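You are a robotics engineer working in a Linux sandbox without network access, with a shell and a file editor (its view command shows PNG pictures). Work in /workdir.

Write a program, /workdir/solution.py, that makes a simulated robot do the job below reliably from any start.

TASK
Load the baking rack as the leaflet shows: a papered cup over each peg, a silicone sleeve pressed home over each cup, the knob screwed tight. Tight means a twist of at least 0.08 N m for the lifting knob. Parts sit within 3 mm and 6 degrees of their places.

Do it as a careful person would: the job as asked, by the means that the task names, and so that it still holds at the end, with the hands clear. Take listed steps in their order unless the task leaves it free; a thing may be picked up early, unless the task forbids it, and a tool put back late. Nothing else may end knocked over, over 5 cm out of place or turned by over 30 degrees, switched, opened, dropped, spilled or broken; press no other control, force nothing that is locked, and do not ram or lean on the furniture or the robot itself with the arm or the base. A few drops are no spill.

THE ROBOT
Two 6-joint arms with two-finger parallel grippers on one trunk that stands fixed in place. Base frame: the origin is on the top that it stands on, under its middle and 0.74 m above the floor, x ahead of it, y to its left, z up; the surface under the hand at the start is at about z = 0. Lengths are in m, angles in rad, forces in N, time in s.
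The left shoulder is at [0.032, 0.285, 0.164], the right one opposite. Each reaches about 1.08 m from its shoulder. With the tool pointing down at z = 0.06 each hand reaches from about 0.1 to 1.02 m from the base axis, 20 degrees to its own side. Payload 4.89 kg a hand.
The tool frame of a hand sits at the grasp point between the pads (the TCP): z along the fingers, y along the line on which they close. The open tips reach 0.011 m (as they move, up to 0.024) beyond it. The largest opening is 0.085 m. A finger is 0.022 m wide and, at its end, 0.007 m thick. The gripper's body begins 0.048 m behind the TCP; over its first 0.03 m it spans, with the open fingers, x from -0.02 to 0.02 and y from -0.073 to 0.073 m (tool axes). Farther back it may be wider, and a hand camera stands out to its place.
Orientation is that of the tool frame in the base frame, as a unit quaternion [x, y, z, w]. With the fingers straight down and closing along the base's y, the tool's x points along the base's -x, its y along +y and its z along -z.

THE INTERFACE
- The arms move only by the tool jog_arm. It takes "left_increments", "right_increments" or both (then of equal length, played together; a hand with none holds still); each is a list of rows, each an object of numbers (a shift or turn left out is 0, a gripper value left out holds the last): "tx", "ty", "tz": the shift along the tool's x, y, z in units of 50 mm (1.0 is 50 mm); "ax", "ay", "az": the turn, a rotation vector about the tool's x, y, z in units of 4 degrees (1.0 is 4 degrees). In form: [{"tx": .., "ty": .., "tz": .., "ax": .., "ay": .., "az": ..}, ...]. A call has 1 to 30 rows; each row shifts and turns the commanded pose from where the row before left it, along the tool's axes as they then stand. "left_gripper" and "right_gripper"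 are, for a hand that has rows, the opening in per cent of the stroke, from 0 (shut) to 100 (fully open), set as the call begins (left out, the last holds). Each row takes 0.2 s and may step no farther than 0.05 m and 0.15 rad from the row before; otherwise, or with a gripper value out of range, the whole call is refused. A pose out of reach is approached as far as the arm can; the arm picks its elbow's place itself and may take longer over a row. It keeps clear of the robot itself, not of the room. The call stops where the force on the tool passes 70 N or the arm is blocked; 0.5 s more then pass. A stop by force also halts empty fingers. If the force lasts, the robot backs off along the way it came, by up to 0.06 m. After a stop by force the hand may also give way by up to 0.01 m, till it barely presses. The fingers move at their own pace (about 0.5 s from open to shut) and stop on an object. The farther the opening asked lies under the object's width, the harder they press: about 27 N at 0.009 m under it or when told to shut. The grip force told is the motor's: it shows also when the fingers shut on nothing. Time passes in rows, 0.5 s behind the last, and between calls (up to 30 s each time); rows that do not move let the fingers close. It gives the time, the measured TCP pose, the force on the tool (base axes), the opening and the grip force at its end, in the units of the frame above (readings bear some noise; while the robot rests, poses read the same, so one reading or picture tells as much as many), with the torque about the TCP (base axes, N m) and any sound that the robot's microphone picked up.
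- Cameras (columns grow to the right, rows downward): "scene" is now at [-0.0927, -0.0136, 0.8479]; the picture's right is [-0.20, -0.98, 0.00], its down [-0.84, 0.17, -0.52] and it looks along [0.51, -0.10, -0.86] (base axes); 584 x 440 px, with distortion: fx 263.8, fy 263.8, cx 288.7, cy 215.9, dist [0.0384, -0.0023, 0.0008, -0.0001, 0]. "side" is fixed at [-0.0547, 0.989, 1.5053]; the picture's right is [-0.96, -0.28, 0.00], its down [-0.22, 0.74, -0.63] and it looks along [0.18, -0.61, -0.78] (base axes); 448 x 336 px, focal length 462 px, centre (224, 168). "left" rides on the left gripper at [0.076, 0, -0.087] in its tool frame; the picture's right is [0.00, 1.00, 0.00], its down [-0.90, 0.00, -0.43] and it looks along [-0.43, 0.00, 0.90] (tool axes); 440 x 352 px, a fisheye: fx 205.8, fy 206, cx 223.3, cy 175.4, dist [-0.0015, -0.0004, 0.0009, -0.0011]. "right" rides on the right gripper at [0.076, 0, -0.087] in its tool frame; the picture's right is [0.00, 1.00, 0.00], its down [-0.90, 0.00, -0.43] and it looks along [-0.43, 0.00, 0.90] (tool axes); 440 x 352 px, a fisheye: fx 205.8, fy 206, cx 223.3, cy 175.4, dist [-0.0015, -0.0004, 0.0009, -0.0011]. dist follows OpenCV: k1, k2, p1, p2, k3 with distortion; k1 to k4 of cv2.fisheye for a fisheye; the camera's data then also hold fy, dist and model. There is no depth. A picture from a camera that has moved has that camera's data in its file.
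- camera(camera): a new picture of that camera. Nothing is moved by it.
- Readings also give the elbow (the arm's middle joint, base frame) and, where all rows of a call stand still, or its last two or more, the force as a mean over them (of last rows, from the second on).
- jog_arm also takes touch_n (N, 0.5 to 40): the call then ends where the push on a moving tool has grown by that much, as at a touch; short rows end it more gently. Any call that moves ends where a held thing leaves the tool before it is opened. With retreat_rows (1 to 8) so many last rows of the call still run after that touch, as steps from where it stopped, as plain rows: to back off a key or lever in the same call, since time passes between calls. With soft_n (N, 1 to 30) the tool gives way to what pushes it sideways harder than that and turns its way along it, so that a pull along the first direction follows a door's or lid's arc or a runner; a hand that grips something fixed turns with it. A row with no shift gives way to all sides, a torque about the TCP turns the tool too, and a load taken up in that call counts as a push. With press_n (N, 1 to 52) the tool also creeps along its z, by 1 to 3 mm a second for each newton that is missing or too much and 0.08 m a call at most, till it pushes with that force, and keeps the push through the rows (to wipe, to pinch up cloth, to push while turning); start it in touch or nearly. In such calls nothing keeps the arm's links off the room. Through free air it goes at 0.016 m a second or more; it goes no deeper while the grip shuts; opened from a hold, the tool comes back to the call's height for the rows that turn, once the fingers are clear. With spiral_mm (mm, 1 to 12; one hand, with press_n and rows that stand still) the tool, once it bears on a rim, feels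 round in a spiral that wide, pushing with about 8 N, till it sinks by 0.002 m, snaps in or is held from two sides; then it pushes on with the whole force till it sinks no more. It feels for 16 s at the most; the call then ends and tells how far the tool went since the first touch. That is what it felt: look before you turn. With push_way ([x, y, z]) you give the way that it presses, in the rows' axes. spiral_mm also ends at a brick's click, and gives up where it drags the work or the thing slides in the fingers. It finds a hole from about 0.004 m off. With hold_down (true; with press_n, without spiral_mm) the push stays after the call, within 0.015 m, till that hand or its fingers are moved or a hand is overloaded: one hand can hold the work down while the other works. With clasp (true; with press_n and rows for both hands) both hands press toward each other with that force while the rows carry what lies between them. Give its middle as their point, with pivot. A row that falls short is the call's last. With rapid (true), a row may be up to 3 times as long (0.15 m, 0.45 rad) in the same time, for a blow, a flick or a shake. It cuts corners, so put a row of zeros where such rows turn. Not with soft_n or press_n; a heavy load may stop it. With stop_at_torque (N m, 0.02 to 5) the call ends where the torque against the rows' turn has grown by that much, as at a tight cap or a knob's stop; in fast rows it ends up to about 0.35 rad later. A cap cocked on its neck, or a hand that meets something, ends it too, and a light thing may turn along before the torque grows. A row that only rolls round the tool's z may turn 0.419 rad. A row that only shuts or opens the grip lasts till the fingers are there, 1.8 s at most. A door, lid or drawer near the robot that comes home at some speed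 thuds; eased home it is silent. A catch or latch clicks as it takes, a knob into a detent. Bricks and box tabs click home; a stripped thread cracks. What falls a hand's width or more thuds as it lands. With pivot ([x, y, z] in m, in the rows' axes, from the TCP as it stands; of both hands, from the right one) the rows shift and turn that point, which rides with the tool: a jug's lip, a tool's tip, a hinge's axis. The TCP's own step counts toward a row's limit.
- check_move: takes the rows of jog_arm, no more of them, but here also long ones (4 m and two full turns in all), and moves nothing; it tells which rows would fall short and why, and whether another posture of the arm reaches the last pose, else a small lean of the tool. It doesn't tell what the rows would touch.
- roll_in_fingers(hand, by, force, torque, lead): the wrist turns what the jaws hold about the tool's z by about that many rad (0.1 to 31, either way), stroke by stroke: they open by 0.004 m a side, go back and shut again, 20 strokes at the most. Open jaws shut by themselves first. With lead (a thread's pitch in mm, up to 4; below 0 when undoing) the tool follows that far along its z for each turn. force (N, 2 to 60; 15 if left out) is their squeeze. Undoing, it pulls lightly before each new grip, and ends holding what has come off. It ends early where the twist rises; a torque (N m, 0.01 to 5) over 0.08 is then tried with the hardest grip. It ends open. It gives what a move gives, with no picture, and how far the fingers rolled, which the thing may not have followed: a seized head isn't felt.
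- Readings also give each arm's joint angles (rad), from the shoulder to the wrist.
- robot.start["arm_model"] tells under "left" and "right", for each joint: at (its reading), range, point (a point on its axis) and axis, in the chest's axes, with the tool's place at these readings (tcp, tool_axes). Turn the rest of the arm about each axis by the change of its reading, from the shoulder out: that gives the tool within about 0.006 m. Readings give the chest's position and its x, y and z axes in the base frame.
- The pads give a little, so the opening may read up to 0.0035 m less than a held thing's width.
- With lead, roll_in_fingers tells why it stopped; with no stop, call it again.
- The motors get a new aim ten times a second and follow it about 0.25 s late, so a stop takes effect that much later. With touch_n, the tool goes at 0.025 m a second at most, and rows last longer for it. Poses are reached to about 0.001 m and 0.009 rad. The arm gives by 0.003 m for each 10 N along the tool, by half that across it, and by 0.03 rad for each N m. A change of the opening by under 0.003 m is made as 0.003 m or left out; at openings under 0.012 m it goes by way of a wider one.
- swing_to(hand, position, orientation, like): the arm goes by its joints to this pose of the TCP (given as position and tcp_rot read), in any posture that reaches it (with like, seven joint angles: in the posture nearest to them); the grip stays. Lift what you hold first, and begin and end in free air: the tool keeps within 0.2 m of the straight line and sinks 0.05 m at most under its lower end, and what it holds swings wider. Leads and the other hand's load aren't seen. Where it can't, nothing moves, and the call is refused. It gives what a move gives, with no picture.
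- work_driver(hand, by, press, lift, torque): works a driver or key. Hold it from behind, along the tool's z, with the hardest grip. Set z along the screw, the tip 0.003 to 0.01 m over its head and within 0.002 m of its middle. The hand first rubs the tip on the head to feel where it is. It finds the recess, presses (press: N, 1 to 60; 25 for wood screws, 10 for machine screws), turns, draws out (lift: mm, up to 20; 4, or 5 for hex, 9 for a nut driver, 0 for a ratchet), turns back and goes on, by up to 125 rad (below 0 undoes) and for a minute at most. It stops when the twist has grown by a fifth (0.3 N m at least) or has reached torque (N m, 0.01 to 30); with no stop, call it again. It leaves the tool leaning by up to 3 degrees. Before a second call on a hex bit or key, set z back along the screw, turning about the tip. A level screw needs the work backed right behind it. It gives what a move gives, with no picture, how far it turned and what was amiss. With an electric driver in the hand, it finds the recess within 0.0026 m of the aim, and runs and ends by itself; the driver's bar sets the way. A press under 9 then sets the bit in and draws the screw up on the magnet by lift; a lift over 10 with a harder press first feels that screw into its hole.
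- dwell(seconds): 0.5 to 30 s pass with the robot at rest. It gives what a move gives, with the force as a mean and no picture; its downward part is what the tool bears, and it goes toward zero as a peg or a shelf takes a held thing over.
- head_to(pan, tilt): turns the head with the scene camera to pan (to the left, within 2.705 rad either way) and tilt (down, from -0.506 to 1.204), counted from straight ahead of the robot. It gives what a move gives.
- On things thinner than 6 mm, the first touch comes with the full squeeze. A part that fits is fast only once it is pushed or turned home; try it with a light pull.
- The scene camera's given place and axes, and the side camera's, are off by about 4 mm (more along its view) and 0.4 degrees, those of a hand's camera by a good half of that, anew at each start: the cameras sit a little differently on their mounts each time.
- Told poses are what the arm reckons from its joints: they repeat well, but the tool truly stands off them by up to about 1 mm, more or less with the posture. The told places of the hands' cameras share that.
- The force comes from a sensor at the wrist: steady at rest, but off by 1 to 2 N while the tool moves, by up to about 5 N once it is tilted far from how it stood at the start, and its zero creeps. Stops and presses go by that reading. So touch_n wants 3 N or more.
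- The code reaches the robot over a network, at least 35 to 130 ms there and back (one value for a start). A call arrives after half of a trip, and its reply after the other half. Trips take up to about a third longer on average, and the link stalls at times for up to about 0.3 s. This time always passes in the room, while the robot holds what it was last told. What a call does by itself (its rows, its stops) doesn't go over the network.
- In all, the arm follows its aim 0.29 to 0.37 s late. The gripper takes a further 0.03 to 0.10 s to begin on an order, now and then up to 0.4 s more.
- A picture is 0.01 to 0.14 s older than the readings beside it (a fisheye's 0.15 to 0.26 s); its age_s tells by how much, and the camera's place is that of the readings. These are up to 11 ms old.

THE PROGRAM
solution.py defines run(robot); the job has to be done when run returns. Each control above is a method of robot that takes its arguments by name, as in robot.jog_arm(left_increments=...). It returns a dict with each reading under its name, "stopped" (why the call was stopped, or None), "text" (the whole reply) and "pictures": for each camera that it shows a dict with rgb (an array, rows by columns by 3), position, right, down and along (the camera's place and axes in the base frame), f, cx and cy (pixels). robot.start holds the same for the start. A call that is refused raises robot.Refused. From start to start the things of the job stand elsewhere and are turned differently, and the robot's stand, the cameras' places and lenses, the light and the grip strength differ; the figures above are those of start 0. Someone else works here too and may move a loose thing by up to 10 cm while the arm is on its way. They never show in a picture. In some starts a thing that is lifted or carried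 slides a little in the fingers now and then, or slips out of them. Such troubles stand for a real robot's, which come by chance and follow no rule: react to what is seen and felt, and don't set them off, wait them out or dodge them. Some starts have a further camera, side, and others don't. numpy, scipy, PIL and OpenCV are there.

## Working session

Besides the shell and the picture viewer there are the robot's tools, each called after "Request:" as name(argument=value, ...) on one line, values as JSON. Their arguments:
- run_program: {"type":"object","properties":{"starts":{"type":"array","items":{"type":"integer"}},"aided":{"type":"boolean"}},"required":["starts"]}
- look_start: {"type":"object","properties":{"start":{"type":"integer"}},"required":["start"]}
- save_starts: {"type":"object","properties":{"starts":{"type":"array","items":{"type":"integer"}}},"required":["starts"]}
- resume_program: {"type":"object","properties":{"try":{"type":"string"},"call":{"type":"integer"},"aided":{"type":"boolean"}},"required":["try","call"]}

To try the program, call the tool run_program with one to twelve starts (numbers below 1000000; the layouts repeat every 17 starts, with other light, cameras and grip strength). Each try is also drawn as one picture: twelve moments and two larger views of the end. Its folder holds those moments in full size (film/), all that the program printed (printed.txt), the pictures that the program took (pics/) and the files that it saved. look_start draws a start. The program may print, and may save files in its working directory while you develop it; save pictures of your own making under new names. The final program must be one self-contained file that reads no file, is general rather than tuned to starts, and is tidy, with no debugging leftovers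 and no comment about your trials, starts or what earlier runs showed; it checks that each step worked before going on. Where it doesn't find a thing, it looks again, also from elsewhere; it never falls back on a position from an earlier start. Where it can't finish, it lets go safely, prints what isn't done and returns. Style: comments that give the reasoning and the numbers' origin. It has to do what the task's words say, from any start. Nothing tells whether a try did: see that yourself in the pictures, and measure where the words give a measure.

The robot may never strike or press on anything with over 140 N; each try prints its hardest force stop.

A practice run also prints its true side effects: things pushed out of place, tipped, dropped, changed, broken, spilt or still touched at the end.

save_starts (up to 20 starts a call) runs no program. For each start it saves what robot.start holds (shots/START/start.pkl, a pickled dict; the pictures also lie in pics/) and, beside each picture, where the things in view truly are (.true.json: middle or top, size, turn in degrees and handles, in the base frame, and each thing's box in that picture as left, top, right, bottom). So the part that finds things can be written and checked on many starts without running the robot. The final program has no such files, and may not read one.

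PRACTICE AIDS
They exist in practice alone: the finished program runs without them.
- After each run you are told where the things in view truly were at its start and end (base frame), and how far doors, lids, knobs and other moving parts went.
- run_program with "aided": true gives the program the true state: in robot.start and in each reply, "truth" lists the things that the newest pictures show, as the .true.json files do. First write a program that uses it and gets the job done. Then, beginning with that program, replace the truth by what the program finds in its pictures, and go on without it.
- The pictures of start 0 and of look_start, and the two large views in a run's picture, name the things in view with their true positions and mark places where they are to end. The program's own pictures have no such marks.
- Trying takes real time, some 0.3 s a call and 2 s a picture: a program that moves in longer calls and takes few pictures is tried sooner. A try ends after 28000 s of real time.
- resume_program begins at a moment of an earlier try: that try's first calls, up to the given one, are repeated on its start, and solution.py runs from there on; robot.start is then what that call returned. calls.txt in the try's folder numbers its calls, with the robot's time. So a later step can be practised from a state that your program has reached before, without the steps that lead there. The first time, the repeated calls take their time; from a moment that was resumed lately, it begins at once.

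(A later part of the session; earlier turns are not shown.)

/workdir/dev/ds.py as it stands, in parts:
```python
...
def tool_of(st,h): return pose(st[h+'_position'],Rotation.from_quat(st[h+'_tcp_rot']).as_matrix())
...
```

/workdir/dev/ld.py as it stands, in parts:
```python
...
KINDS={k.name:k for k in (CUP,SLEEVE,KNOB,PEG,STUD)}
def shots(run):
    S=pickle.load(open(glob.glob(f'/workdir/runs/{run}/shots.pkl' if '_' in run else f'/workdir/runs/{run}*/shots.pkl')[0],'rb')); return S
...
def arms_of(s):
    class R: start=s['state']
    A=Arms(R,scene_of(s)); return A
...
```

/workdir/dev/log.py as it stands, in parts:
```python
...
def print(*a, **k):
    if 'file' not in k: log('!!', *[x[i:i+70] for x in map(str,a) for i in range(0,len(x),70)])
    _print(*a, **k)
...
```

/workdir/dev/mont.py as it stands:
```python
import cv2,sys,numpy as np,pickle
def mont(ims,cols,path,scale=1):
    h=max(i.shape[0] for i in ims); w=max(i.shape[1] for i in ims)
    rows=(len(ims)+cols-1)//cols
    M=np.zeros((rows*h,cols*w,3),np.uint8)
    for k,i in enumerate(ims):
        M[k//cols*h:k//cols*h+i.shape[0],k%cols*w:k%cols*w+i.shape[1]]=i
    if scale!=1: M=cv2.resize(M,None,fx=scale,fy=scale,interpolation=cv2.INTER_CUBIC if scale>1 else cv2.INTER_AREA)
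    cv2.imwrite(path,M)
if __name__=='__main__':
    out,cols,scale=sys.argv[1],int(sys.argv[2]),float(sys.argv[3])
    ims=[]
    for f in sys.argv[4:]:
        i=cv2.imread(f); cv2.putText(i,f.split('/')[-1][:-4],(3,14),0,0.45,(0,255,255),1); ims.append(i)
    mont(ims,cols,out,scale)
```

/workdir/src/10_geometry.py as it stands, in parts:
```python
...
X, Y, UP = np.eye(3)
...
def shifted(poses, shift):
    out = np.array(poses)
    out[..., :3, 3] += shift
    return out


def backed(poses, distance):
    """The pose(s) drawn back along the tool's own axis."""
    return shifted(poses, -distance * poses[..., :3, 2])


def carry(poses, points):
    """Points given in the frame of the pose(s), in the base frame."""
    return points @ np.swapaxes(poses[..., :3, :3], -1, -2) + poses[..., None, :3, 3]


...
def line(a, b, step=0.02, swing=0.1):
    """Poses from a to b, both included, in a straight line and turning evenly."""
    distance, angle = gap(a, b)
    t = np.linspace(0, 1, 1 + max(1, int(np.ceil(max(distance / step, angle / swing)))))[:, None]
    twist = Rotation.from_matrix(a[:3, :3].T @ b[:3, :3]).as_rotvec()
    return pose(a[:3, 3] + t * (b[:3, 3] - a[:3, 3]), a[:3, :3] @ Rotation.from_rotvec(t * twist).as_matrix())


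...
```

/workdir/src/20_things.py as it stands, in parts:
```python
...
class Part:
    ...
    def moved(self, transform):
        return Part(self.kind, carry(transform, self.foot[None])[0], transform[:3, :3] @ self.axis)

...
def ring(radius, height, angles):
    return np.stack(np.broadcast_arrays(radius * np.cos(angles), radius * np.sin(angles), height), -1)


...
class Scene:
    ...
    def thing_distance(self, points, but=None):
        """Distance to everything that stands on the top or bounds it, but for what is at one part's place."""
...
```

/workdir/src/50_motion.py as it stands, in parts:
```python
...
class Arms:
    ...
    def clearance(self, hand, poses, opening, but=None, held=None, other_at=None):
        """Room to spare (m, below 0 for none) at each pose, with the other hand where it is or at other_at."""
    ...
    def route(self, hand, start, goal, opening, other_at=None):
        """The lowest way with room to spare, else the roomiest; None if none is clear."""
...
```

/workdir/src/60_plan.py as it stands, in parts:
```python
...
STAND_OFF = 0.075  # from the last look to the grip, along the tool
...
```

```bash
cd /workdir && cat src/40_vision.py src/45_parts.py
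```

```text
# ------------------------------------------------------------------ pictures

def ramp(value, zero, one):
    return np.clip((value - zero) / (one - zero), 0, 1)


def nudge(six):
    """The small motion for a shift and a rotation vector."""
    return pose(six[:3], cv2.Rodrigues(np.asarray(six[3:], float))[0])


def sample(image, pixels, how=cv2.INTER_LINEAR):
    """The image at any array of pixel places; zero outside."""
    flat = pixels.reshape(-1, 2).astype(np.float32)
    rows = np.pad(flat, ((0, 1024 - len(flat) % 1024), (0, 0))).reshape(-1, 1024, 2)  # remap wants a 2-d map
    values = cv2.remap(image, rows, None, how).reshape((-1,) + image.shape[2:])[:len(flat)]
    return values.reshape(pixels.shape[:-1] + image.shape[2:])


class Camera:
    """What is learnt about a hand camera: how it sits off its told place, and its colour cast."""

    def __init__(self):
        self.mount = np.eye(4)
        self.board_hue = None


class View:
    """One picture of a hand camera, with the robot's own parts masked."""

    FIELD = 1.09  # rad from the lens's axis; beyond 1.12 the picture is black

    def __init__(self, picture, camera, robot_shapes):
        u, _, v = np.linalg.svd(np.c_[picture["right"], picture["down"], picture["along"]])
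        self.told, self.camera = pose(picture["position"], u @ v), camera
        self.focus = np.array([picture["f"], picture["fy"]])
        self.centre = np.array([picture["cx"], picture["cy"]]) - 0.5  # told from the first pixel's corner
        self.distortion = np.r_[picture["dist"][::-1], 1.0]

        rgb = cv2.GaussianBlur(picture["rgb"].astype(np.float32), (0, 0), 0.6)
        red, green, blue = np.moveaxis(rgb, -1, 0)
        # For edges: linear in the colours, so that blur does not shift them, and with hue
        # weighted up, since a white cup can be just as bright as the board.
        self.colour = np.dstack([rgb.mean(-1), 2 * (red - blue), 2 * green - red - blue]) / np.percentile(rgb, 75)
        self.glare = ramp(rgb.max(-1), 240, 250)  # hue is lost where a colour clips
        # For areas: logs, whose differences hardly change in shadow.
        red, green, blue = np.moveaxis(np.log(rgb + 8), -1, 0)
        self.light, self.hue = green, red - blue
        self.green = ramp(green - (red + blue) / 2, 0.15, 0.35)

        rows, columns = np.indices(rgb.shape[:2])
        in_lens = np.hypot(columns - self.centre[0], rows - self.centre[1]) < self.FIELD * self.focus[0]
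        self.free = np.float32(in_lens & ~self.cover(self.ball_points(*shape) for shape in robot_shapes))
        if camera.board_hue is None:  # the board is the bluest large area in the first, wide view
            camera.board_hue = np.percentile(self.hue[(self.free > 0) & (self.green == 0)], 10)

    @property
    def frame(self):
        return self.told @ self.camera.mount

    @property
    def eye(self):
        return self.frame[:3, 3]

    def project(self, points, frame=None):
        frame = self.frame if frame is None else frame
        local = (points - frame[:3, 3]) @ frame[:3, :3]
        off_axis = np.hypot(local[..., 0], local[..., 1]) + 1e-12
        angle = np.arctan2(off_axis, local[..., 2])
        scale = angle * np.polyval(self.distortion, np.minimum(angle, 1.2) ** 2) / off_axis
        return self.centre + self.focus * local[..., :2] * scale[..., None]

    def ball_points(self, middles, radii):
        """Points round the outlines of balls."""
        circle = ring(1.0, 0.0, np.linspace(0, 2 * np.pi, 12, endpoint=False))
        facing = frame_at(middles, unit(middles - self.eye))
        return carry(facing, radii[:, None, None] * circle).reshape(-1, 3)

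    def cover(self, shapes):
        """The pixels covered by convex shapes, each given by points on it."""
        mask = np.zeros(self.hue.shape, np.uint8)
        for points in shapes:
            pixels = self.project(points)
            ahead = np.linalg.norm((pixels - self.centre) / self.focus, axis=1) < 1.7
            if ahead.sum() > 2:
                cv2.fillConvexPoly(mask, cv2.convexHull(np.rint(pixels[ahead]).astype(np.int32)), 1)
        return mask > 0

    @property
    def warmth(self):
        """0 on the blue board, about 0.25 on white, grey and black things, 1 on the wooden top."""
        return (self.hue - self.camera.board_hue) / 0.55

    def likeness(self, kind):
        """For each pixel, from 0 to 1, how much it looks like that kind of part; None is the board."""
        if kind is SLEEVE:  # seen from above it is a ring
            return np.maximum(self.green, ndimage.binary_fill_holes(self.green > 0.5) & (self.green <= 0.5))
        if kind is None:
            return (1 - self.green) * ramp(self.warmth, 0.8, 0.5)
        if kind is KNOB:  # darker than what lies round it, by more than a shadow is
            round_it = cv2.morphologyEx(self.light, cv2.MORPH_CLOSE, np.ones((61, 61), np.uint8))
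            return (1 - self.green) * ramp(round_it - self.light, 0.25, 0.55)
        return (1 - self.green) * np.maximum(ramp(self.warmth, 0.06, 0.16), self.glare) * ramp(self.warmth, 0.8, 0.6)

    def edges_near(self, pixels, normals, reach):
        """How far along each normal the clearest edge lies, and a weight from 0 to 1 for it."""
        steps = np.arange(-reach - 0.5, reach + 0.51, 0.25)
        places = pixels[:, None] + steps[:, None] * normals[:, None]
        beside = normals[:, None, ::-1] * [0.7, -0.7]  # averaging along the edge evens out grain
        profile = (sample(self.colour, places + beside, cv2.INTER_CUBIC) + sample(self.colour, places - beside, cv2.INTER_CUBIC)) / 2
        slope, steps = np.linalg.norm(profile[:, 4:] - profile[:, :-4], axis=-1), steps[2:-2]
        slope[:, 1:-1] *= (slope[:, 1:-1] >= slope[:, :-2]) & (slope[:, 1:-1] >= slope[:, 2:])
        slope[:, [0, -1]] = 0
        best = (np.sqrt(slope) * np.exp(-(steps / reach) ** 2 / 2)).argmax(1)
        return steps[best], ramp(slope[np.arange(len(best)), best], 0.02, 0.10)


# ------------------------------------------------------------------ fitting shapes to pictures

def outline(part, eye, bounds_only=False):
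    """Points on a round part's visible edges (or only on those that bound it), and the edges' directions."""
    frame = part.frame
    local = (eye - part.foot) @ frame[:3, :3]
    far, bearing = np.hypot(*local[:2]) + 1e-9, np.arctan2(local[1], local[0])
    rims = np.array([(0.0, 0.0), *part.kind.rims, (part.kind.height, 0.0)])
    rise, flare = np.diff(rims, axis=0).T
    # The face between two rims is seen where the cosine of the angle from the eye's bearing is over this.
    limit = (rims[:-1, 1] + flare * (local[2] - rims[:-1, 0]) / np.maximum(rise, 1e-9)) / far
    points, directions = [], []
    for k, (height, radius) in enumerate(part.kind.rims):
        angles = np.linspace(0, 2 * np.pi, int(radius / 0.0006), endpoint=False)
        below, above = np.cos(angles) > limit[k], np.cos(angles) > limit[k + 1]
        circles = [(radius, angles[below != above if bounds_only else below | above])]
        if part.kind.wall and not bounds_only and (above if k else below).all():
            circles.append((radius - part.kind.wall, angles))
        for circle_radius, seen in circles:
            points.append(ring(circle_radius, height, bearing + seen))
            directions.append(ring(1.0, 0.0, bearing + seen + np.pi / 2))
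        if abs(limit[k + 1]) < 1:
            t = (np.arange(int(rise[k + 1] / 0.004))[:, None] + 0.5) * 0.004 / max(rise[k + 1], 1e-9)
            for angle in bearing + np.arccos(limit[k + 1]) * np.array([-1, 1]):
                low, high = ring(rims[k + 1:k + 3, 1], rims[k + 1:k + 3, 0], angle)
                points.append(low + t * (high - low))
                directions.append(0 * t + unit(high - low))
    return carry(frame, np.vstack(points)), np.vstack(directions) @ frame[:3, :3].T


def edges_of(parts, others=()):
    """A function that gives the parts' edges as an eye sees them, less those that a part hides."""
    def edges(eye):
        found = []
        for part in parts:
            points, directions = outline(part, eye)
            sight = points[:, None] + np.linspace(0.006, 0.126, 16)[:, None] * unit(eye - points)[:, None]
            seen = np.ones(len(points), bool)
            for other in (*parts, *others):
                if other is not part and np.linalg.norm(other.middle - part.middle) < 0.16:
                    seen &= other.distance(sight).min(1) > 0
            found.append((points[seen], directions[seen]))
        return tuple(map(np.vstack, zip(*found)))
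    return edges


def polygon_edges(corners):
    t = np.linspace(0.05, 0.95, 24)[:, None]
    points = np.vstack([a + t * (b - a) for a, b in zip(corners, corners[1:])])
    return lambda eye: (points, np.repeat(unit(np.diff(corners, axis=0)), len(t), axis=0))


def in_picture(view, points, directions, frame=None):
    """Pixels of edge points and the edges' normals there."""
    pixels = view.project(points, frame)
    return pixels, unit(view.project(points + 1e-4 * directions, frame) - pixels)[:, ::-1] * [1, -1]


# How far a fit may move a thing: standard deviations of the shift (m) and the turn (rad), in its frame.
SLIDE = np.array([0.01, 0.01, 1e-6, 1e-6, 1e-6, 0.1])
ANY_WAY = np.array([0.01, 0.01, 0.004, 0.2, 0.2, 1e-6])
MOUNT = np.array([0.002, 0.002, 0.003, 0.004, 0.004, 0.004])  # a good half of 4 mm and 0.4 degrees


def fit(views, edges, frame, spread, reaches=(4, 3, 2, 1.5, 1.5), calibrate=False):
    """Moves edges about a frame until they lie on the pictures' edges, each time looking less far (pixels).
    Gives the motion and the share of the edges that were found. With calibrate, all views are
    from one camera, and its mount is fitted too."""
    def motion(x):
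        return frame @ nudge(x[:6]) @ np.linalg.inv(frame)

    def cameras(x):  # as seen from the unmoved edges
        back, mount = np.linalg.inv(motion(x)), nudge(x[6:]) if calibrate else np.eye(4)
        return [back @ view.frame @ mount for view in views]

    spread = np.r_[spread, MOUNT] if calibrate else spread
    x = np.zeros(len(spread))
    for reach in reaches:
        sightings, offsets, weights = [], [], []
        for view, camera in zip(views, cameras(x)):
            points, directions = edges(camera[:3, 3])
            pixels, normals = in_picture(view, points, directions, camera)
            free = sample(view.free, pixels) > 0.99
            sightings.append((points[free], pixels[free], normals[free]))
            offset, weight = view.edges_near(pixels[free], normals[free], reach)
            offsets.append(offset)
            weights.append(weight)
        offsets, weights = np.concatenate(offsets), np.concatenate(weights)
        slopes = np.transpose([np.concatenate([dot(view.project(points, camera) - pixels, normals)
                                               for view, camera, (points, pixels, normals) in zip(views, cameras(x + step), sightings)])
                               for step in 1e-5 * np.eye(len(x))]) / 1e-5
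        step = np.zeros(len(x))
        for _ in range(6):  # least squares with Cauchy weights, so that stray edges count little
            trust = weights / (1 + ((offsets - slopes @ step) / (0.3 * reach)) ** 2)
            step = np.linalg.solve(slopes.T @ (trust[:, None] * slopes) + np.diag(spread**-2.0),
                                   slopes.T @ (trust * offsets) - x / spread**2)
        x += step
    if calibrate:
        views[0].camera.mount = views[0].camera.mount @ nudge(x[6:])
    return motion(x), (weights * (np.abs(offsets - slopes @ step) < 0.8)).sum() / max(len(weights), 20)


def best_place(views, kind, inside, outside, xs, ys, yaws=(0.0,)):
    """The level frame that puts the inside points on pixels like that kind and the outside points off them,
    with the contrast between the two (1 at best)."""
    frames = flat_frame(*(grid.ravel() for grid in np.meshgrid(xs, ys, yaws)))
    images = [np.dstack([view.likeness(kind) * view.free, view.free]) for view in views]
    shares = []
    for points in (carry(frames, inside), carry(frames, outside)):
        like, free = sum(sample(image, view.project(points)).sum(1) for view, image in zip(views, images)).T
        shares.append((like + 1) / (free + 2))
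    contrast = shares[0] - shares[1]
    return frames[contrast.argmax()], contrast.max()


def rectangle(half_x, half_y, z):
    return np.array([(half_x * x, half_y * y, z) for x, y in ((1, 1), (-1, 1), (-1, -1), (1, -1), (1, 1))])


def find_board(views):
    inside, outside = (polygon_edges(rectangle(*(BOARD_HALF[:2] + margin), BOARD_TOP))(None)[0][::3] for margin in (-0.008, 0.008))
    frame, contrast = best_place(views, None, inside, outside, np.arange(0.15, 0.46, 0.008), np.arange(-0.2, 0.21, 0.008), np.radians(np.arange(-12, 13, 3)))
    motion, found = fit(views, polygon_edges(carry(frame, rectangle(*BOARD_HALF[:2], BOARD_TOP))), frame, SLIDE, (6, 4, 3, 2))
    return motion @ frame if contrast > 0.5 and found > 0.3 else None


def sheet_corners(margin=0.0, length=LEAFLET_LENGTH):
    """The leaflet's front, in its frame: down one side, along the lower edge and up the other."""
    y = LEAFLET_WIDTH / 2 + margin
    return carry(SHEET, np.array([(0, y, length), (0, y, -margin), (0, -y, -margin), (0, -y, length)]))


def find_leaflet(views):
    inside, outside = (polygon_edges(sheet_corners(margin, 0.1))(None)[0][::3] for margin in (-0.008, 0.008))
    frame, contrast = best_place(views, CUP, inside, outside, np.arange(0.36, 0.62, 0.006), np.arange(-0.3, 0.31, 0.012), np.radians(np.arange(-15, 16, 3)))
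    motion, found = fit(views, polygon_edges(carry(frame, sheet_corners())), frame, SLIDE, (6, 4, 3, 2))
    return motion @ frame if contrast > 0.5 and found > 0.3 else None


def fit_rack(views, scene, reaches=(4, 3, 2, 1.5, 1.5), calibrate=False, hidden_by=()):
    """Brings the rack's place up to date; False, and no change, if it is not seen there."""
    motion, found = fit(views, edges_of(scene.rack_parts(), [*scene.loose, *hidden_by]), scene.rack, SLIDE, reaches, calibrate)
    if found > 0.45:
        scene.rack = motion @ scene.rack
    log("fit_rack", found, scene.rack[:2, 3])
    return found > 0.45


def find_rack(views, scene):
    """Looks for the rack's plate all over the board, then for the turn of its pegs."""
    angles = np.linspace(0, 2 * np.pi, 32, endpoint=False)
    inside, outside = (ring(PLATE.radius + margin, PLATE_TOP, angles) for margin in (-0.006, 0.010))
    x, y = scene.board[:2, 3]
    place, _ = best_place(views, CUP, inside, outside, x + np.arange(-0.12, 0.12, 0.004), y + np.arange(-0.3, 0.3, 0.004))
    tries = []
    for yaw in np.radians(np.arange(-45, 45, 15)):
        scene.rack = place @ flat_frame(0.0, 0.0, yaw)
        motion, found = fit(views, edges_of(scene.rack_parts()), scene.rack, SLIDE, (5, 3, 2))
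        tries.append((found, motion @ scene.rack))
    found, scene.rack = max(tries, key=lambda t: t[0])
    return found > 0.3


def seated(views, scene, seat, kind, rise=0.001):
    """How well a thing of this kind at a seat of the rack, give or take that rise, explains the edges there
    (0.7 to 0.95 for the right kind, under 0.55 for a wrong one), and the thing as fitted."""
    others = scene.rack_parts()[:-1]
    part = Part(kind, others.pop(seat).foot, UP)
    spread = np.array([0.001, 0.001, rise, 0.02, 0.02, 1e-6])
    motion, found = fit(views, edges_of([part], others), part.frame, spread, (2, 1.5) if rise < 0.002 else (8, 5, 3, 2, 1.5))
    return found, part.moved(motion)


# ------------------------------------------------------------------ finding the loose parts

def leaning(tilt, count):
    angles = np.linspace(0, 2 * np.pi, count, endpoint=False)
    return list(ring(np.sin(np.radians(tilt)), np.cos(np.radians(tilt)), angles))


# The ways a part can come to rest: on an end, on the board's edge, propped against something, or on
# its side (the taper adds 6 degrees). The knob's outline is much the same either way up.
CONE_AXES = [UP, -UP] + leaning(18, 8) + leaning(40, 8) + leaning(65, 12) + leaning(96, 16) + leaning(160, 6)
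REST_AXES = {CUP: CONE_AXES, SLEEVE: CONE_AXES, KNOB: [UP] + leaning(25, 8) + leaning(55, 8) + leaning(90, 12)[:6]}
# Less tilt than this is none: with one side on the 11 mm board, a part leans by 12 degrees or more, the knob by 20.
LEAST_TILT = {CUP: np.radians(7), SLEEVE: np.radians(7), KNOB: np.radians(12)}
SEEN = 0.5  # a true part scores about 0.6 to 0.9
HOLE = 0.3  # the knob's hole is darker by about 0.9; the middle of its dome is not darker at all
SEARCH_AREA = (np.arange(0.02, 0.64, 0.005), np.arange(-0.53, 0.56, 0.005))


class Sighting:
    """Some views, with maps of how much each pixel looks like one kind of part. Pixels are left
    out where the leaflet (with its drawings of parts), the board's label or the rack could be mistaken for it."""

    def __init__(self, views, scene, kind):
        self.views, self.scene, self.kind = views, scene, kind
        sheet = carry(scene.leaflet, sheet_corners(0.004))
        strips = np.linspace(sheet[:2], sheet[:1:-1], 9)  # narrow, as the lens bends straight edges
        shapes = [np.linspace(*np.swapaxes(strips[k:k + 2], 0, 1), 8).reshape(-1, 3) for k in range(8)]
        shapes += [part.rim_points() for part in scene.rack_parts() if kind is CUP or part.kind is not PLATE]
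        shapes += [carry(scene.board, LABEL)] * (kind is not SLEEVE)
        self.maps = []
        for view in views:
            known = view.free * ~view.cover(shapes)
            self.maps.append(np.float32(np.dstack([view.likeness(kind) * known, known])))

    def spots(self, count):
        """The likeliest places: where a compact patch looks like the part in all views at once."""
        x, y = np.meshgrid(*SEARCH_AREA, indexing="ij")
        points = np.stack([x, y, 0 * x + BOARD_TOP / 2 + self.kind.height / 2], -1)
        like, known = np.moveaxis(sum(sample(image, view.project(points)) for view, image in zip(self.views, self.maps)), -1, 0)
        agreed = (like / (known + 0.3)) ** 2
        blob = ndimage.gaussian_filter(agreed, 2) - ndimage.gaussian_filter(agreed, 6)
        x, y, _ = np.moveaxis(carry(np.linalg.inv(self.scene.leaflet), points), -1, 0)
        open_top = (x < 0.005) | (np.abs(y) > LEAFLET_WIDTH / 2)
        open_top &= np.hypot(points[..., 0] - SHOULDER[0], np.abs(points[..., 1]) + SHOULDER[1]) > 0.085
        peaks = (blob == ndimage.maximum_filter(blob, 9)) & (blob > 0.06) & open_top
        return points[peaks][np.argsort(-blob[peaks])[:count]]

    def contrast(self, part, middles=None):
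        """How well the part's outline parts like pixels from unlike ones (1 at best), with its middle
        at each of the middles, and how much of the outline could be judged (1 for a whole one)."""
        middles = part.middle[None] if middles is None else middles
        gain = judged = 0
        for view, image in zip(self.views, self.maps):
            pixels, normals = in_picture(view, *outline(part, view.eye, bounds_only=True))
            pixels -= view.project(part.middle)
            outward = normals * np.sign(dot(normals, pixels))[:, None] * max(1.5, 0.12 * np.linalg.norm(pixels, axis=1).mean())
            pixels = pixels + view.project(middles)[:, None]
            inner, outer = sample(image, pixels - outward), sample(image, pixels + outward)
            gain = gain + (inner[..., 0] * outer[..., 1] - outer[..., 0] * inner[..., 1]).mean(1)
            judged = judged + (inner[..., 1] * outer[..., 1]).mean(1)
        return gain / (judged + 0.1), judged

    def hole(self, part, end):
        """How much darker (log) the middle of the knob's foot (end -1) or top (1) is than the face round it."""
        face, darker = part.middle + end * part.axis * KNOB.height / 2, []
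        for view in self.views:
            facing, pixel = end * unit(view.eye - face) @ part.axis, view.project(face)
            if facing > 0.45 and sample(view.free, pixel) > 0.99:
                around = carry(frame_at(face, part.axis), ring(0.006, 0.0, np.arange(12) * np.pi / 6))
                near = sample(view.light, pixel + ring(1.0, 0.0, np.arange(6))[:, :2]).min()
                darker.append((np.linalg.norm(view.eye - face), np.percentile(sample(view.light, view.project(around)), 25) - near))
        return min(darker)[1] if darker else None

    def refined(self, part, spread=ANY_WAY):
        """The part fitted to the edges, and a score up to 1 for it."""
        edges = edges_of([part], self.scene.rack_parts())
        motion, found = fit(self.views, edges, frame_at(part.middle, part.axis), spread, (3, 2, 1.5, 1.5))
        part = part.moved(motion)
        afloat = np.linalg.norm(self.scene.resting(self.kind, part.axis, part.middle) - part.middle)
        return part, (found + self.contrast(part)[0][0]) / 2 - 0.2 * ramp(afloat, 0.004, 0.012)

    def best_at(self, spot):
        """Tries all the ways to rest round a spot and fits the best few. Gives the part and its score."""
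        steps = np.arange(-0.015, 0.016, 0.003)
        places = spot + np.array([(x, y, 0) for x in steps for y in steps])
        guesses = []
        for axis in REST_AXES[self.kind]:
            middles = self.scene.resting(self.kind, axis, places)
            contrast, _ = self.contrast(Part.about(self.kind, spot, axis), middles)
            guesses.append((Part.about(self.kind, middles[contrast.argmax()], axis), contrast.max()))
        guesses.sort(key=lambda guess: -guess[1])
        if guesses[0][1] < 0.3:
            return guesses[0][0], 0.0
        part, score = max((self.refined(part) for part, _ in guesses[:4]), key=lambda result: result[1])
        if self.kind is KNOB and ((self.hole(part, 1) or 0) > HOLE or (self.hole(part, -1) or 1) < HOLE):
            part, score = self.refined(Part.about(KNOB, part.middle, -part.axis))
        if abs(part.axis[2]) > np.cos(LEAST_TILT[self.kind]):
            axis = np.sign(part.axis[2]) * UP
            middles = self.scene.resting(self.kind, axis, part.middle + ring(0.003, 0.0, np.arange(4) * np.pi / 2))
            height = middles[np.abs(middles[:, 2] - part.middle[2]).argmin(), 2]  # at the board's edge: on or off it
            if abs(height - part.middle[2]) < 0.006:
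                part, _ = self.refined(Part.about(self.kind, np.r_[part.middle[:2], height], axis), SLIDE)
        return part, score


def find_parts(views, scene, wanted):
    """The loose parts, as many of each kind as wanted at the most, the surest first."""
    candidates, parts = [], []
    for kind, count in wanted.items():
        sighting = Sighting(views, scene, kind)
        candidates += [sighting.best_at(spot) for spot in sighting.spots(count + 4 if count else 0)]
    for part, score in sorted(candidates, key=lambda candidate: -candidate[1]):
        apart = all(other.distance(part.middle) > 0.008 for other in parts)
        mirage = sum(other.kind is part.kind and other.distance(part.middle) < 0 for other in scene.empty) > 1
        if score > SEEN and apart and not mirage and sum(other.kind is part.kind for other in parts) < wanted[part.kind]:
            parts.append(part)
    return parts
```

```bash
cd /workdir && cat src/60_plan.py; cat dev/log.py dev/ld.py dev/sub.py build.sh
```

```text
# ------------------------------------------------------------------ choosing how to take a part

@dataclass(eq=False)
class Grip:
    kind: Kind
    tool: np.ndarray  # the tool's pose in the part's frame
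    width: float  # about what the opening reads when it holds
    opening: float  # to come in and go out with
    fits: bool  # whether the part can go on the rack in this grip

    @property
    def held(self):
        return Part(self.kind, np.zeros(3), UP).moved(np.linalg.inv(self.tool))

    @property
    def pitch(self):
        return angle_between(self.tool[:3, 2], -UP)

    @property
    def rest_tilt(self):
        """The least tilt at which the part can be set down from this grip: upright, on its side or upside down."""
        return next(tilt for tilt in (0.0, ON_SIDE[self.kind], np.pi) if self.pitch - tilt < MOST_LEAN)


def round_grips(kind, height, width, opening, depths, fitting):
    """Grips round a part: for each pitch (degrees from its top) the fingertips go that deep
    past the point of its axis at this height. Those up to the fitting pitch will do for the rack."""
    return [Grip(kind, backed(pose(height * UP, turn(Y, np.radians(side * pitch)) @ DOWN), fingertip(width) - depth), width, opening, pitch <= fitting)
            for pitch, depth in depths for side in ((1, -1) if pitch % 180 else (1,))]


def wall_grip(side):
    """One finger in the sleeve, the pads parallel to its wall and 14 mm down it."""
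    tips = pose([0, side * 0.0191, SLEEVE.height - 0.014], turn(X, side * np.radians(5.6)) @ DOWN)
    return Grip(SLEEVE, backed(tips, fingertip(0.006)), 0.006, 0.028, True)


# The best come first. A sleeve squashes when gripped round, so it is only put upright that way. The
# knob goes on its thread only straight from standing flat, and is gripped so that the pads' corners clear the ground.
CONE_DEPTHS = [(pitch, 0.007) for pitch in (0, 15, 30, 45, 55, 75, 96, 115, 135, 155, 180)]
GRIPS = {
    CUP: round_grips(CUP, 0.032, 0.039, 0.062, CONE_DEPTHS, 55),
    SLEEVE: [wall_grip(1), wall_grip(-1)] + round_grips(SLEEVE, 0.030, 0.022, 0.070, CONE_DEPTHS, -1),
    KNOB: round_grips(KNOB, 0.0095, 0.032, 0.050, [(0, 0.005), (0, 0.002), (15, 0.003), (30, 0.002), (45, 0), (90, 0.005), (110, 0.005), (70, 0.005), (135, 0.001), (160, 0.003), (180, 0.004)], 0),
}
SLEEVE_PRESS = round_grips(SLEEVE, 0.035, 0.044, 0.060, [(0, 0.0)], 0)[0]  # with a cup inside, a sleeve does not squash
KNOB_TURN = round_grips(KNOB, 0.0095, 0.032, 0.046, [(0, 0.008)], 0)[0]  # for the knob on its post
ON_SIDE = {CUP: np.radians(96.5), SLEEVE: np.radians(96), KNOB: np.radians(90)}  # a lying part's tilt
MOST_LEAN = np.radians(56)  # of the tool; lower down, the gripper's body meets the ground
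STAND_OFF = 0.075  # from the last look to the grip, along the tool
TURNS = flat_frame(0.0, 0.0, np.radians(np.arange(0, 360, 15)))
VIEW_AXES = np.concatenate([TURNS[::2, :3, :3] @ turn(axis, lean) @ DOWN for axis, lean in
                            [(Y, 0.0), *itertools.product((X, Y), (-0.7, -0.35, 0.35, 0.7))]])


@dataclass(eq=False)
class Plan:
    hand: str
    grip: Grip
    pick: np.ndarray  # the tool's poses
    place: np.ndarray
    seat: int | None  # which of rack_parts() the part goes over; None for a spot on the board


def aligned(tool, held, goal):
    """The tool's pose, turned as little as can be from this one, that puts the held part at the goal."""
    axis = tool[:3, :3] @ held.axis
    axes = turn(unit(np.cross(axis, goal.axis)), angle_between(axis, goal.axis)) @ tool[:3, :3]
    return pose(goal.foot - axes @ held.foot, axes)


class Planner:
    """Parts are round, so the hand's turn about a part is free both where it takes it and where it puts it."""

    def __init__(self, arms, scene):
        self.arms, self.scene = arms, scene
        self.need = 0.004  # clearance asked for

    def ranked(self, hand, poses, stages, but):
        """The poses whose stages, each (poses, opening), are all clear, with their costs, the cheapest first.
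        Cheap is: upright, jaws level, with room to spare, and near the arm's present posture."""
        lean = angle_between(poses[:, :3, 2], -UP)
        room = np.where(lean < MOST_LEAN, 1.0, -1.0)
        for stage, opening in stages:
            left = room > self.need
            if left.any():
                room[left] = np.minimum(room[left], self.arms.clearance(hand, stage[left], opening, but, other_at=PARK[OTHER[hand]]))
        travel = np.abs(joints_for(hand, poses)[0] - joints_for(hand, self.arms.tool(hand))[0]).sum(1)
        cost = 0.5 * lean + np.abs(poses[:, 2, 1]) + 0.1 * travel - 40 * np.minimum(room, 0.025)
        return [(cost[k], poses[k]) for k in np.argsort(cost) if room[k] > self.need]

    def picks(self, hand, part, grip):
        level = unit(np.cross(UP, part.axis)) if abs(part.axis[2]) < 0.9999 else Y
        poses = pose(part.foot, np.c_[np.cross(level, part.axis), level, part.axis]) @ TURNS @ grip.tool
        stages = [(backed(poses, k * STAND_OFF / 3), grip.opening) for k in range(4)]
        return self.ranked(hand, poses, stages + [(poses, grip.width), (shifted(poses, 0.04 * UP), grip.width)], part)

    def places(self, hand, grip, goal, rise):
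        """Ways to put the part at the goal, coming down from this much higher, turned about the upright as suits."""
        middle = pose(goal.middle, np.eye(3))
        poses = middle @ TURNS @ np.linalg.inv(middle) @ aligned(pose(np.zeros(3)), grip.held, goal)
        stages = [(shifted(poses, k * rise / 2 * UP), grip.width) for k in range(3)]
        return self.ranked(hand, poses, stages + [(backed(poses, k * STAND_OFF / 2), grip.opening) for k in range(3)], goal)

    def seats(self, kind):
        """What a part of this kind can go over next, by its number in rack_parts()."""
        under = {CUP: PEG, SLEEVE: CUP, KNOB: STUD}[kind]
        return {seat: part for seat, part in enumerate(self.scene.rack_parts()) if part.kind is under}

    def to_rack(self, hand, grip, part):
        ways = []
        for seat, under in self.seats(part.kind).items():
            far = np.linalg.norm(under.foot - part.foot)
            ways += [(cost + 5 * far, place, seat) for cost, place in self.places(hand, grip, Part(part.kind, under.foot, UP), under.kind.height + 0.02)[:1]]
        return min(ways, key=lambda way: way[0], default=None)

    def free_spots(self, near):
        """A few roomy spots on the board, well apart, those near this part and the rack first."""
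        x, y = np.meshgrid(np.arange(-0.08, 0.081, 0.02), np.arange(-0.28, 0.281, 0.02))
        spots = carry(self.scene.board, np.c_[x.ravel(), y.ravel(), np.full(x.size, 0.02)])
        room = self.scene.thing_distance(spots, near)
        cost = np.linalg.norm(spots - near.middle, axis=1) + np.linalg.norm(spots - self.scene.rack[:3, 3], axis=1) - 6 * np.minimum(room, 0.07)
        chosen = []
        for k in np.argsort(cost):
            if room[k] > 0.04 and all(np.linalg.norm(spots[k] - spot) > 0.05 for spot in chosen):
                chosen.append(spots[k])
        return chosen[:8]

    def to_board(self, hand, grip, part, any_spot=False):
        """A way to set the part down such that a better grip is to be had there."""
        tilt = grip.rest_tilt
        axis = np.array([np.copysign(np.sin(tilt), (DOWN @ grip.held.axis)[0]), 0.0, np.cos(tilt)])
        better = [g for g in GRIPS[part.kind] if (g.rest_tilt < tilt and tilt - g.pitch < np.radians(52) if tilt else g.fits and g.pitch < 0.2)]
        loose, self.scene.loose = self.scene.loose, [other for other in self.scene.loose if other is not part]
        try:
            for spot in self.free_spots(part):
                goal = Part.about(part.kind, self.scene.resting(part.kind, axis, spot), axis)
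                for cost, place in self.places(hand, grip, goal, 0.04)[:None if 0 < tilt < np.pi else 1]:
                    if any_spot or any(self.picks(hand, grip.held.moved(place), g) for g in better):
                        return cost, place, None
        finally:
            self.scene.loose = loose
        return None

    def plan(self, part):
        """Straight to the rack if that can be done, else to the board, as near upright as can be."""
        grips = GRIPS[part.kind]
        choices = [(grip, True) for grip in grips if grip.fits and not (part.kind is KNOB and part.tilt > 1e-3)]
        choices += [(grip, False) for grip in grips]
        for self.need in (0.004, 0.0):
            # Grips that are about as good, and serve the same end, are weighed against each other.
            for _, group in itertools.groupby(choices, lambda choice: (choice[0].fits, choice[0].pitch > 0.6, choice[0].rest_tilt, choice[1])):
                plans = []
                for (grip, direct), hand in itertools.product(group, HANDS):
                    for cost, pick in self.picks(hand, part, grip)[:1]:
                        way = self.to_rack(hand, grip, part) if direct else self.to_board(hand, grip, part)
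                        cost += 2 * np.linalg.norm(SHOULDER * MIRROR[hand] - part.middle) + 0.15 * grips.index(grip)
                        plans += [(cost + way[0], Plan(hand, grip, pick, *way[1:]))] if way else []
                if plans:
                    return min(plans, key=lambda plan: plan[0])[1]
        return None

    def sweep(self, hand, at):
        """The longest clear clockwise roll of the wrist with the tool at this place on the knob: its first pose and its angle."""
        step = 0.1
        rolls = np.arange(-2.8, 2.81, step) - MIRROR[hand][1] * joints_for(hand, at)[0][5]
        poses = at @ flat_frame(0.0, 0.0, rolls)
        clear = self.arms.clearance(hand, poses, KNOB_TURN.opening, self.scene.rack_parts()[POST_SEAT], other_at=PARK[OTHER[hand]]) > 0.002
        runs = [list(run) for free, run in itertools.groupby(range(len(poses)), clear.__getitem__) if free]
        longest = max(runs, key=len, default=[])
        if len(longest) < 15:
            raise Trouble(f"the {hand} hand has no room to turn the knob")
        return poses[longest[0]], step * (len(longest) - 1)

    def viewpoint(self, hand, target, opening, unlike):
        """A pose from which the hand camera sees the target closely, and from another side than these poses do; or None."""
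        poses = np.concatenate([backed(pose(target, VIEW_AXES), distance) for distance in (0.10, 0.15, 0.21)])
        sight = unit(carry(poses, HAND_CAMERA[None])[:, 0] - target)
        apart = np.min([angle_between(sight, unit(carry(other, HAND_CAMERA[None])[0] - target)) for other in unlike], axis=0)
        room = self.arms.clearance(hand, poses, opening, other_at=PARK[OTHER[hand]])
        travel = np.abs(joints_for(hand, poses)[0] - joints_for(hand, unlike[-1])[0]).sum(1)
        far, lean = np.linalg.norm(poses[:, :3, 3] - target, axis=1), angle_between(poses[:, :3, 2], -UP)
        cost = np.where(room > 0.008, 0.2 * travel + 4 * far + lean**2 - 4 * np.minimum(apart, 0.6), np.inf)
        return poses[cost.argmin()] if cost.min() < np.inf else None


# ---- development only
import pickle, time
_J = {}
def _fmt(a):
    if isinstance(a, Part): return f"<{a.kind.name} {np.round(a.middle*1000).astype(int).tolist()} {np.degrees(a.tilt):.0f}d>"
    if isinstance(a, (list, tuple)): return "[" + " ".join(map(_fmt, a)) + "]"
    if isinstance(a, np.ndarray): return "[" + " ".join(f"{v:.4g}" for v in np.round(a.ravel(), 4)) + "]"
    if isinstance(a, (float, np.floating)): return f"{round(float(a),4):.4g}"
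    return str(a)[:70]
def log(*a):
    j = _J.get('job')
    with open('log.txt', 'a') as f: print(f"{j.arms.state['time']:.0f}s c{_J['calls']} p{len(_J['shots'])}", *map(_fmt, a), file=f)
class _Spy:
    def __init__(s, r): s._r = r
    def __getattr__(s, n):
        v = getattr(s._r, n)
        if not callable(v) or n == 'Refused': return v
        def f(**k):
            _J['calls'] += 1; r = v(**k)
            if n == 'camera':
                j = _J['job']; sc = j.scene; h = k['camera']
                _J['shots'].append(dict(cam=h, pic=r['pictures'][h], truth=r.get('truth'), state={a: b for a, b in j.arms.state.items() if a not in ('pictures', 'text', 'truth', 'arm_model')},
                    mount=j.cameras[h].mount, hue=j.cameras[h].board_hue, board=sc.board, leaflet=sc.leaflet, rack=sc.rack, on_peg=[x.name for x in sc.loads[:4]], on_post=sc.loads[4].name, home=list(j.home), calls=_J['calls'],
                    loose=[(p.kind.name, p.foot, p.axis) for p in sc.loose], held=j.arms.held[h] and (j.arms.held[h].kind.name, j.arms.held[h].foot, j.arms.held[h].axis)))
                _J['truth'] = r.get('truth')
            return r
        return f
def truths(job, hand):
    if job.robot.start.get('truth') is None: return ''
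    T = job.robot.camera(camera=hand).get('truth') or []
    return [f"{t['name'][-4:]}{np.round(np.array(t['centre'])*1000).astype(int).tolist()}y{t['yaw']:.0f}t{t['tilt']}" for t in T if t['name'].endswith(('rack', 'knob'))]
_run, _init, _print = run, Job.__init__, print
def _init2(s, robot): _init(s, robot); _J['job'] = s
Job.__init__ = _init2
def print(*a, **k):
    if 'file' not in k: log('!!', *[x[i:i+70] for x in map(str,a) for i in range(0,len(x),70)])
    _print(*a, **k)
def run(robot):
    _J.update(calls=0, shots=[])
    try: _run(_Spy(robot))
    finally: pickle.dump(_J['shots'], open('shots.pkl', 'wb'))
exec(open('/workdir/dev/ds.py').read()); exec(open('src/50_motion.py').read()+open('src/60_plan.py').read())
KINDS={k.name:k for k in (CUP,SLEEVE,KNOB,PEG,STUD)}
def shots(run):
    S=pickle.load(open(glob.glob(f'/workdir/runs/{run}/shots.pkl' if '_' in run else f'/workdir/runs/{run}*/shots.pkl')[0],'rb')); return S
def view_of(s,mount=None):
    c=Camera(); c.mount=s['mount'] if mount is None else mount; c.board_hue=s['hue']; st=s['state']
    v=View(s['pic'],c,robot_shapes({h:(tool_of(st,h),st[h+'_opening']) for h in HANDS})); v.rgb=s['pic']['rgb']; return v
def scene_of(s):
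    sc=Scene(); sc.board,sc.leaflet,sc.rack=s['board'],s['leaflet'],s['rack']; sc.loads=[KINDS[k] for k in s['on_peg']+[s['on_post']]]
    sc.loose=[Part(KINDS[k],f,a) for k,f,a in s['loose']]; return sc
def arms_of(s):
    class R: start=s['state']
    A=Arms(R,scene_of(s)); return A
def held_of(s): return Part(KINDS[s['held'][0]],*s['held'][1:]).moved(tool_of(s['state'],s['cam']))
def truth_near(s,p):
    c=[t for t in s['truth'] or [] if t['name'].endswith(p.kind.name)]
    return min(c,key=lambda t:np.linalg.norm(t['centre']-p.middle)) if c else None
def sub(f,a,b):
    f='/workdir/'+f; s=open(f).read(); assert s.count(a)==1,(f,a[:60],s.count(a)); open(f,'w').write(s.replace(a,b))
def between(f,a,b,new):
    f='/workdir/'+f; s=open(f).read(); i=s.index(a); j=s.index(b,i+1); open(f,'w').write(s[:i]+new+s[j:])
J,P,M,V,T,F,L='src/70_job.py','src/60_plan.py','src/50_motion.py','src/40_vision.py','src/20_things.py','src/45_parts.py','dev/log.py'
#!/bin/sh
cd /workdir; cat src/*.py "$@" > solution.py; python -m py_compile solution.py
```

```bash
cd /workdir && for r in 015_start43 015_start49 014_start19; do echo == $r; grep -n -B9 -A3 "rack is not where" runs/$r/log.txt | cut -c1-220; done; ls runs/015_start43; cat dev/ds.py
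```

```text
== 015_start43
81-379s c241 p49 grip right sleeve 15 0.0217 None
82-388s c248 p50 lower 0.0013 True [0.4 0.8 -0.2]
83-397s c256 p52 close <sleeve [270, -241, 36] 0d> 0.9127 [0.828] [1]
84-397s c256 p52 plan right 5.6 1
85-402s c259 p52 grip right sleeve 5.6 0.0059 None
86-407s c263 p53 held 0.6473 [0.0114 -0.0004 -0.0072] 13.49 <sleeve [273, 40, 122] 0d>
87-407s c263 p53 fit_rack 0.1394 [0.3104 0.0013]
88-414s c269 p55 held 0.8958 [0.0016 -0.0001 -0.0005] 7.356 <sleeve [254, 156, 84] 13d>
89-420s c272 p55 lower -0.0014 True [0.4 0 0.7]
90:422s c274 p55 !! Mishap: the rack is not where it was seen.
91-440s c287 p59 fit_rack 0.7641 [0.312 0.0179]
92-440s c287 p59 parts [<knob [150, -108, 11] 180d> <sleeve [252, 151, 37] 0d>]
93-451s c293 p61 close <sleeve [252, 151, 37] 0d> 0.9314 [0.8917] [0.9677]
== 015_start49
67-331s c202 p41 grip right sleeve 30 0.0216 None
68-340s c209 p42 lower 0.0023 True [-0.7 0.7 1.6]
69-354s c217 p44 close <sleeve [290, -162, 37] 0d> 0.82 [0.6782] [1]
70-354s c217 p44 plan right 5.6 1
71-360s c220 p44 grip right sleeve 5.6 0.006 None
72-364s c224 p45 held 0.8659 [0.0005 -0.0008 -0.0011] 1.062 <sleeve [272, 36, 123] 0d>
73-364s c224 p45 fit_rack 0.337 [0.3114 -0.0004]
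74-371s c230 p47 held 0.8534 [0.0002 -0.0002 0.0002] 0.4353 <sleeve [231, 139, 78] 1d>
75-377s c233 p47 lower -0.0011 True [-0.7 0 1.2]
76:380s c235 p47 !! Mishap: the rack is not where it was seen.
77-398s c248 p51 fit_rack 0.7724 [0.313 0.0057]
78-398s c248 p51 parts [<knob [440, -175, 14] 24d> <sleeve [231, 139, 37] 0d> <sleeve [308, -400, 26] 0d>]
79-409s c254 p53 close <sleeve [230, 139, 37] 0d> 0.895 [0.8798] [0.999]
== 014_start19
70-355s c207 p41 fit_rack 0.8302 [0.3093 -0.0008]
71-355s c207 p41 confirm 0.8778 <sleeve [347, 38, 47] 0d>
72-364s c213 p43 close <sleeve [232, -316, 36] 0d> 0.8775 [0.7143] [1]
73-364s c213 p43 plan right 5.6 1
74-370s c216 p43 grip right sleeve 5.6 0.006 None
75-376s c220 p44 held 0.833 [0.0035 -0.0008 -0.0008] 5.755 <sleeve [274, 36, 124] 1d>
76-376s c220 p44 fit_rack 0.089 [0.3093 -0.0008]
77-383s c226 p46 held 0.8366 [-0.0002 0.0006 -0.0006] 0.4937 <sleeve [290, 179, 77] 6d>
78-388s c229 p46 lower 0.0023 True [-0.1 0.4 1]
79:391s c231 p46 !! Looking again: the rack is not where it was seen.
80-410s c244 p50 fit_rack 0.7491 [0.2913 0.0236]
81-410s c244 p50 parts [<knob [323, -342, 14] 26d> <sleeve [290, 180, 37] 0d>]
82-421s c250 p52 close <sleeve [291, 180, 37] 0d> 0.9091 [0.8556] [0.9825]
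calls.txt
film
film.png
log.txt
pics
printed.txt
shots.pkl
solution.py
import sys,pickle,glob,time
sys.path.insert(0,'/workdir/dev')
from mont import mont
exec(''.join(open(f).read() for f in sorted(glob.glob('/workdir/src/[0-4]*.py'))))
def log(*a): pass
np.set_printoptions(precision=4, suppress=True, linewidth=170)
def tool_of(st,h): return pose(st[h+'_position'],Rotation.from_quat(st[h+'_tcp_rot']).as_matrix())
def load(f):
    D=pickle.load(open(f,'rb')); cams={h:Camera() for h in HANDS}
    S=[s for s in D['shots'] if s['cam']!='scene']
    sv=[s for s in S if s['tag']=='survey']
    for s in [sv[2],sv[5]]+S:
        st=s['state']; s['view']=View(s['pic'],cams[s['cam']],robot_shapes({h:(tool_of(st,h),st[h+'_opening']) for h in HANDS}))
        s['view'].rgb=s['pic']['rgb']
    return S,D['truth'],cams
def xyz(F): return None if F is None else np.r_[F[:2,3],np.degrees(np.arctan2(F[1,0],F[0,0]))]
def draw(view,pts,s=4,pad=10,box=None):
    u=view.project(pts)
    lo,hi=(np.clip(u.min(0).astype(int)-pad,0,[430,340]),np.clip(u.max(0).astype(int)+pad,10,440)) if box is None else box
    im=cv2.resize(view.rgb[lo[1]:hi[1],lo[0]:hi[0],::-1],None,fx=s,fy=s,interpolation=cv2.INTER_CUBIC)
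    for q in (u-lo+.5)*s-.5: cv2.circle(im,(int(round(q[0])),int(round(q[1]))),1,(0,0,255),-1)
    return im
FILES=sorted(glob.glob('/workdir/runs/00[89]_*/shots.pkl'))
```

```bash
cd /workdir && cat > dev/t20.py <<'EOF'
exec(open('/workdir/dev/ld.py').read())
for run,k in (('015_start43',52),('015_start49',44),('014_start19',43)):
    S=shots(run); a,b=S[k-1],S[k]
    A=arms_of(b); sc=A.scene; hand=b['cam']
    held=Part(KINDS[b['held'][0]],*b['held'][1:]); A.held[hand]=held
    goal=tool_of(b['state'],hand)
    t0=tool_of(a['state'],hand); pick=backed(t0,-STAND_OFF)
    start=shifted(pick,0.04*UP)
    path=A.route(hand,start,goal,0.006)
    print(run,len(path),sc.loads and [l.name for l in sc.loads])
    fine=np.concatenate([line(p,q,0.003)[1:] for p,q in zip(path,path[1:])])
    def true_room(T):
        p=held.moved(T); pts=np.vstack([carry(p.frame,ring(r,h,np.linspace(0,6.28,40))) for h,r in zip(np.linspace(0,.051,8),np.linspace(.0259,.0206,8))])
        return sc.thing_distance(pts).min()
    print(' rows z', np.round(path[:,2,3],3)); print(' y',np.round(path[:,1,3],3))
    print(' model room',np.round(A.clearance(hand,path,0.006,held=held),3))
    print(' true room fine min',min(map(true_room,fine)), 'foot z at goal',held.moved(goal).foot)
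    print(open(f'/workdir/runs/{run}/calls.txt').read().splitlines()[a['calls']+3:b['calls']])
EOF
python dev/t20.py | cut -c1-700
```

```text
015_start43 11 ['sleeve', 'cup', 'sleeve', 'sleeve', 'stud']
 rows z [0.114 0.125 0.135 0.144 0.15  0.156 0.159 0.161 0.162 0.16  0.158]
 y [-0.229 -0.211 -0.191 -0.169 -0.145 -0.119 -0.091 -0.061 -0.031  0.001  0.031]
 model room [ 0.016  0.019  0.014  0.013  0.016  0.022  0.023  0.006 -0.    -0.006 -0.006]
 true room fine min -0.0025954821979280035 foot z at goal [0.2729 0.0396 0.0964]
['260 403.5 s jog_arm', '261 406.1 s jog_arm', '262 407.2 s dwell', '263 407.2 s camera']
015_start49 12 ['cup', 'cup', 'sleeve', 'sleeve', 'stud']
 rows z [0.115 0.137 0.16  0.164 0.167 0.169 0.169 0.169 0.167 0.164 0.16  0.158]
 y [-0.153 -0.153 -0.153 -0.134 -0.113 -0.092 -0.069 -0.046 -0.022  0.003  0.028  0.028]
 model room [ 0.017  0.013  0.008  0.011  0.017  0.025  0.014  0.01  -0.004 -0.001 -0.003 -0.005]
 true room fine min -0.00242027531109219 foot z at goal [0.2724 0.0366 0.0971]
['221 361.2 s jog_arm', '222 363.3 s jog_arm', '223 364.5 s dwell', '224 364.6 s camera']
014_start19 18 ['sleeve', 'cup', 'sleeve', 'sleeve', 'stud']
 rows z [0.112 0.141 0.171 0.2   0.217 0.229 0.237 0.241 0.243 0.242 0.238 0.233 0.227 0.219 0.21  0.2   0.18  0.159]
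 y [-0.328 -0.328 -0.328 -0.328 -0.307 -0.282 -0.254 -0.224 -0.192 -0.159 -0.126 -0.093 -0.061 -0.03  -0.001  0.028  0.028  0.028]
 model room [ 0.014  0.029  0.039  0.043  0.049  0.042  0.021  0.008  0.003  0.004  0.01   0.02   0.033  0.025  0.017  0.029  0.017 -0.004]
 true room fine min 0.01871387798902592 foot z at goal [0.2739 0.0355 0.0981]
['217 371.8 s jog_arm', '218 374.9 s jog_arm', '219 376.0 s dwell', '220 376.1 s camera']
```

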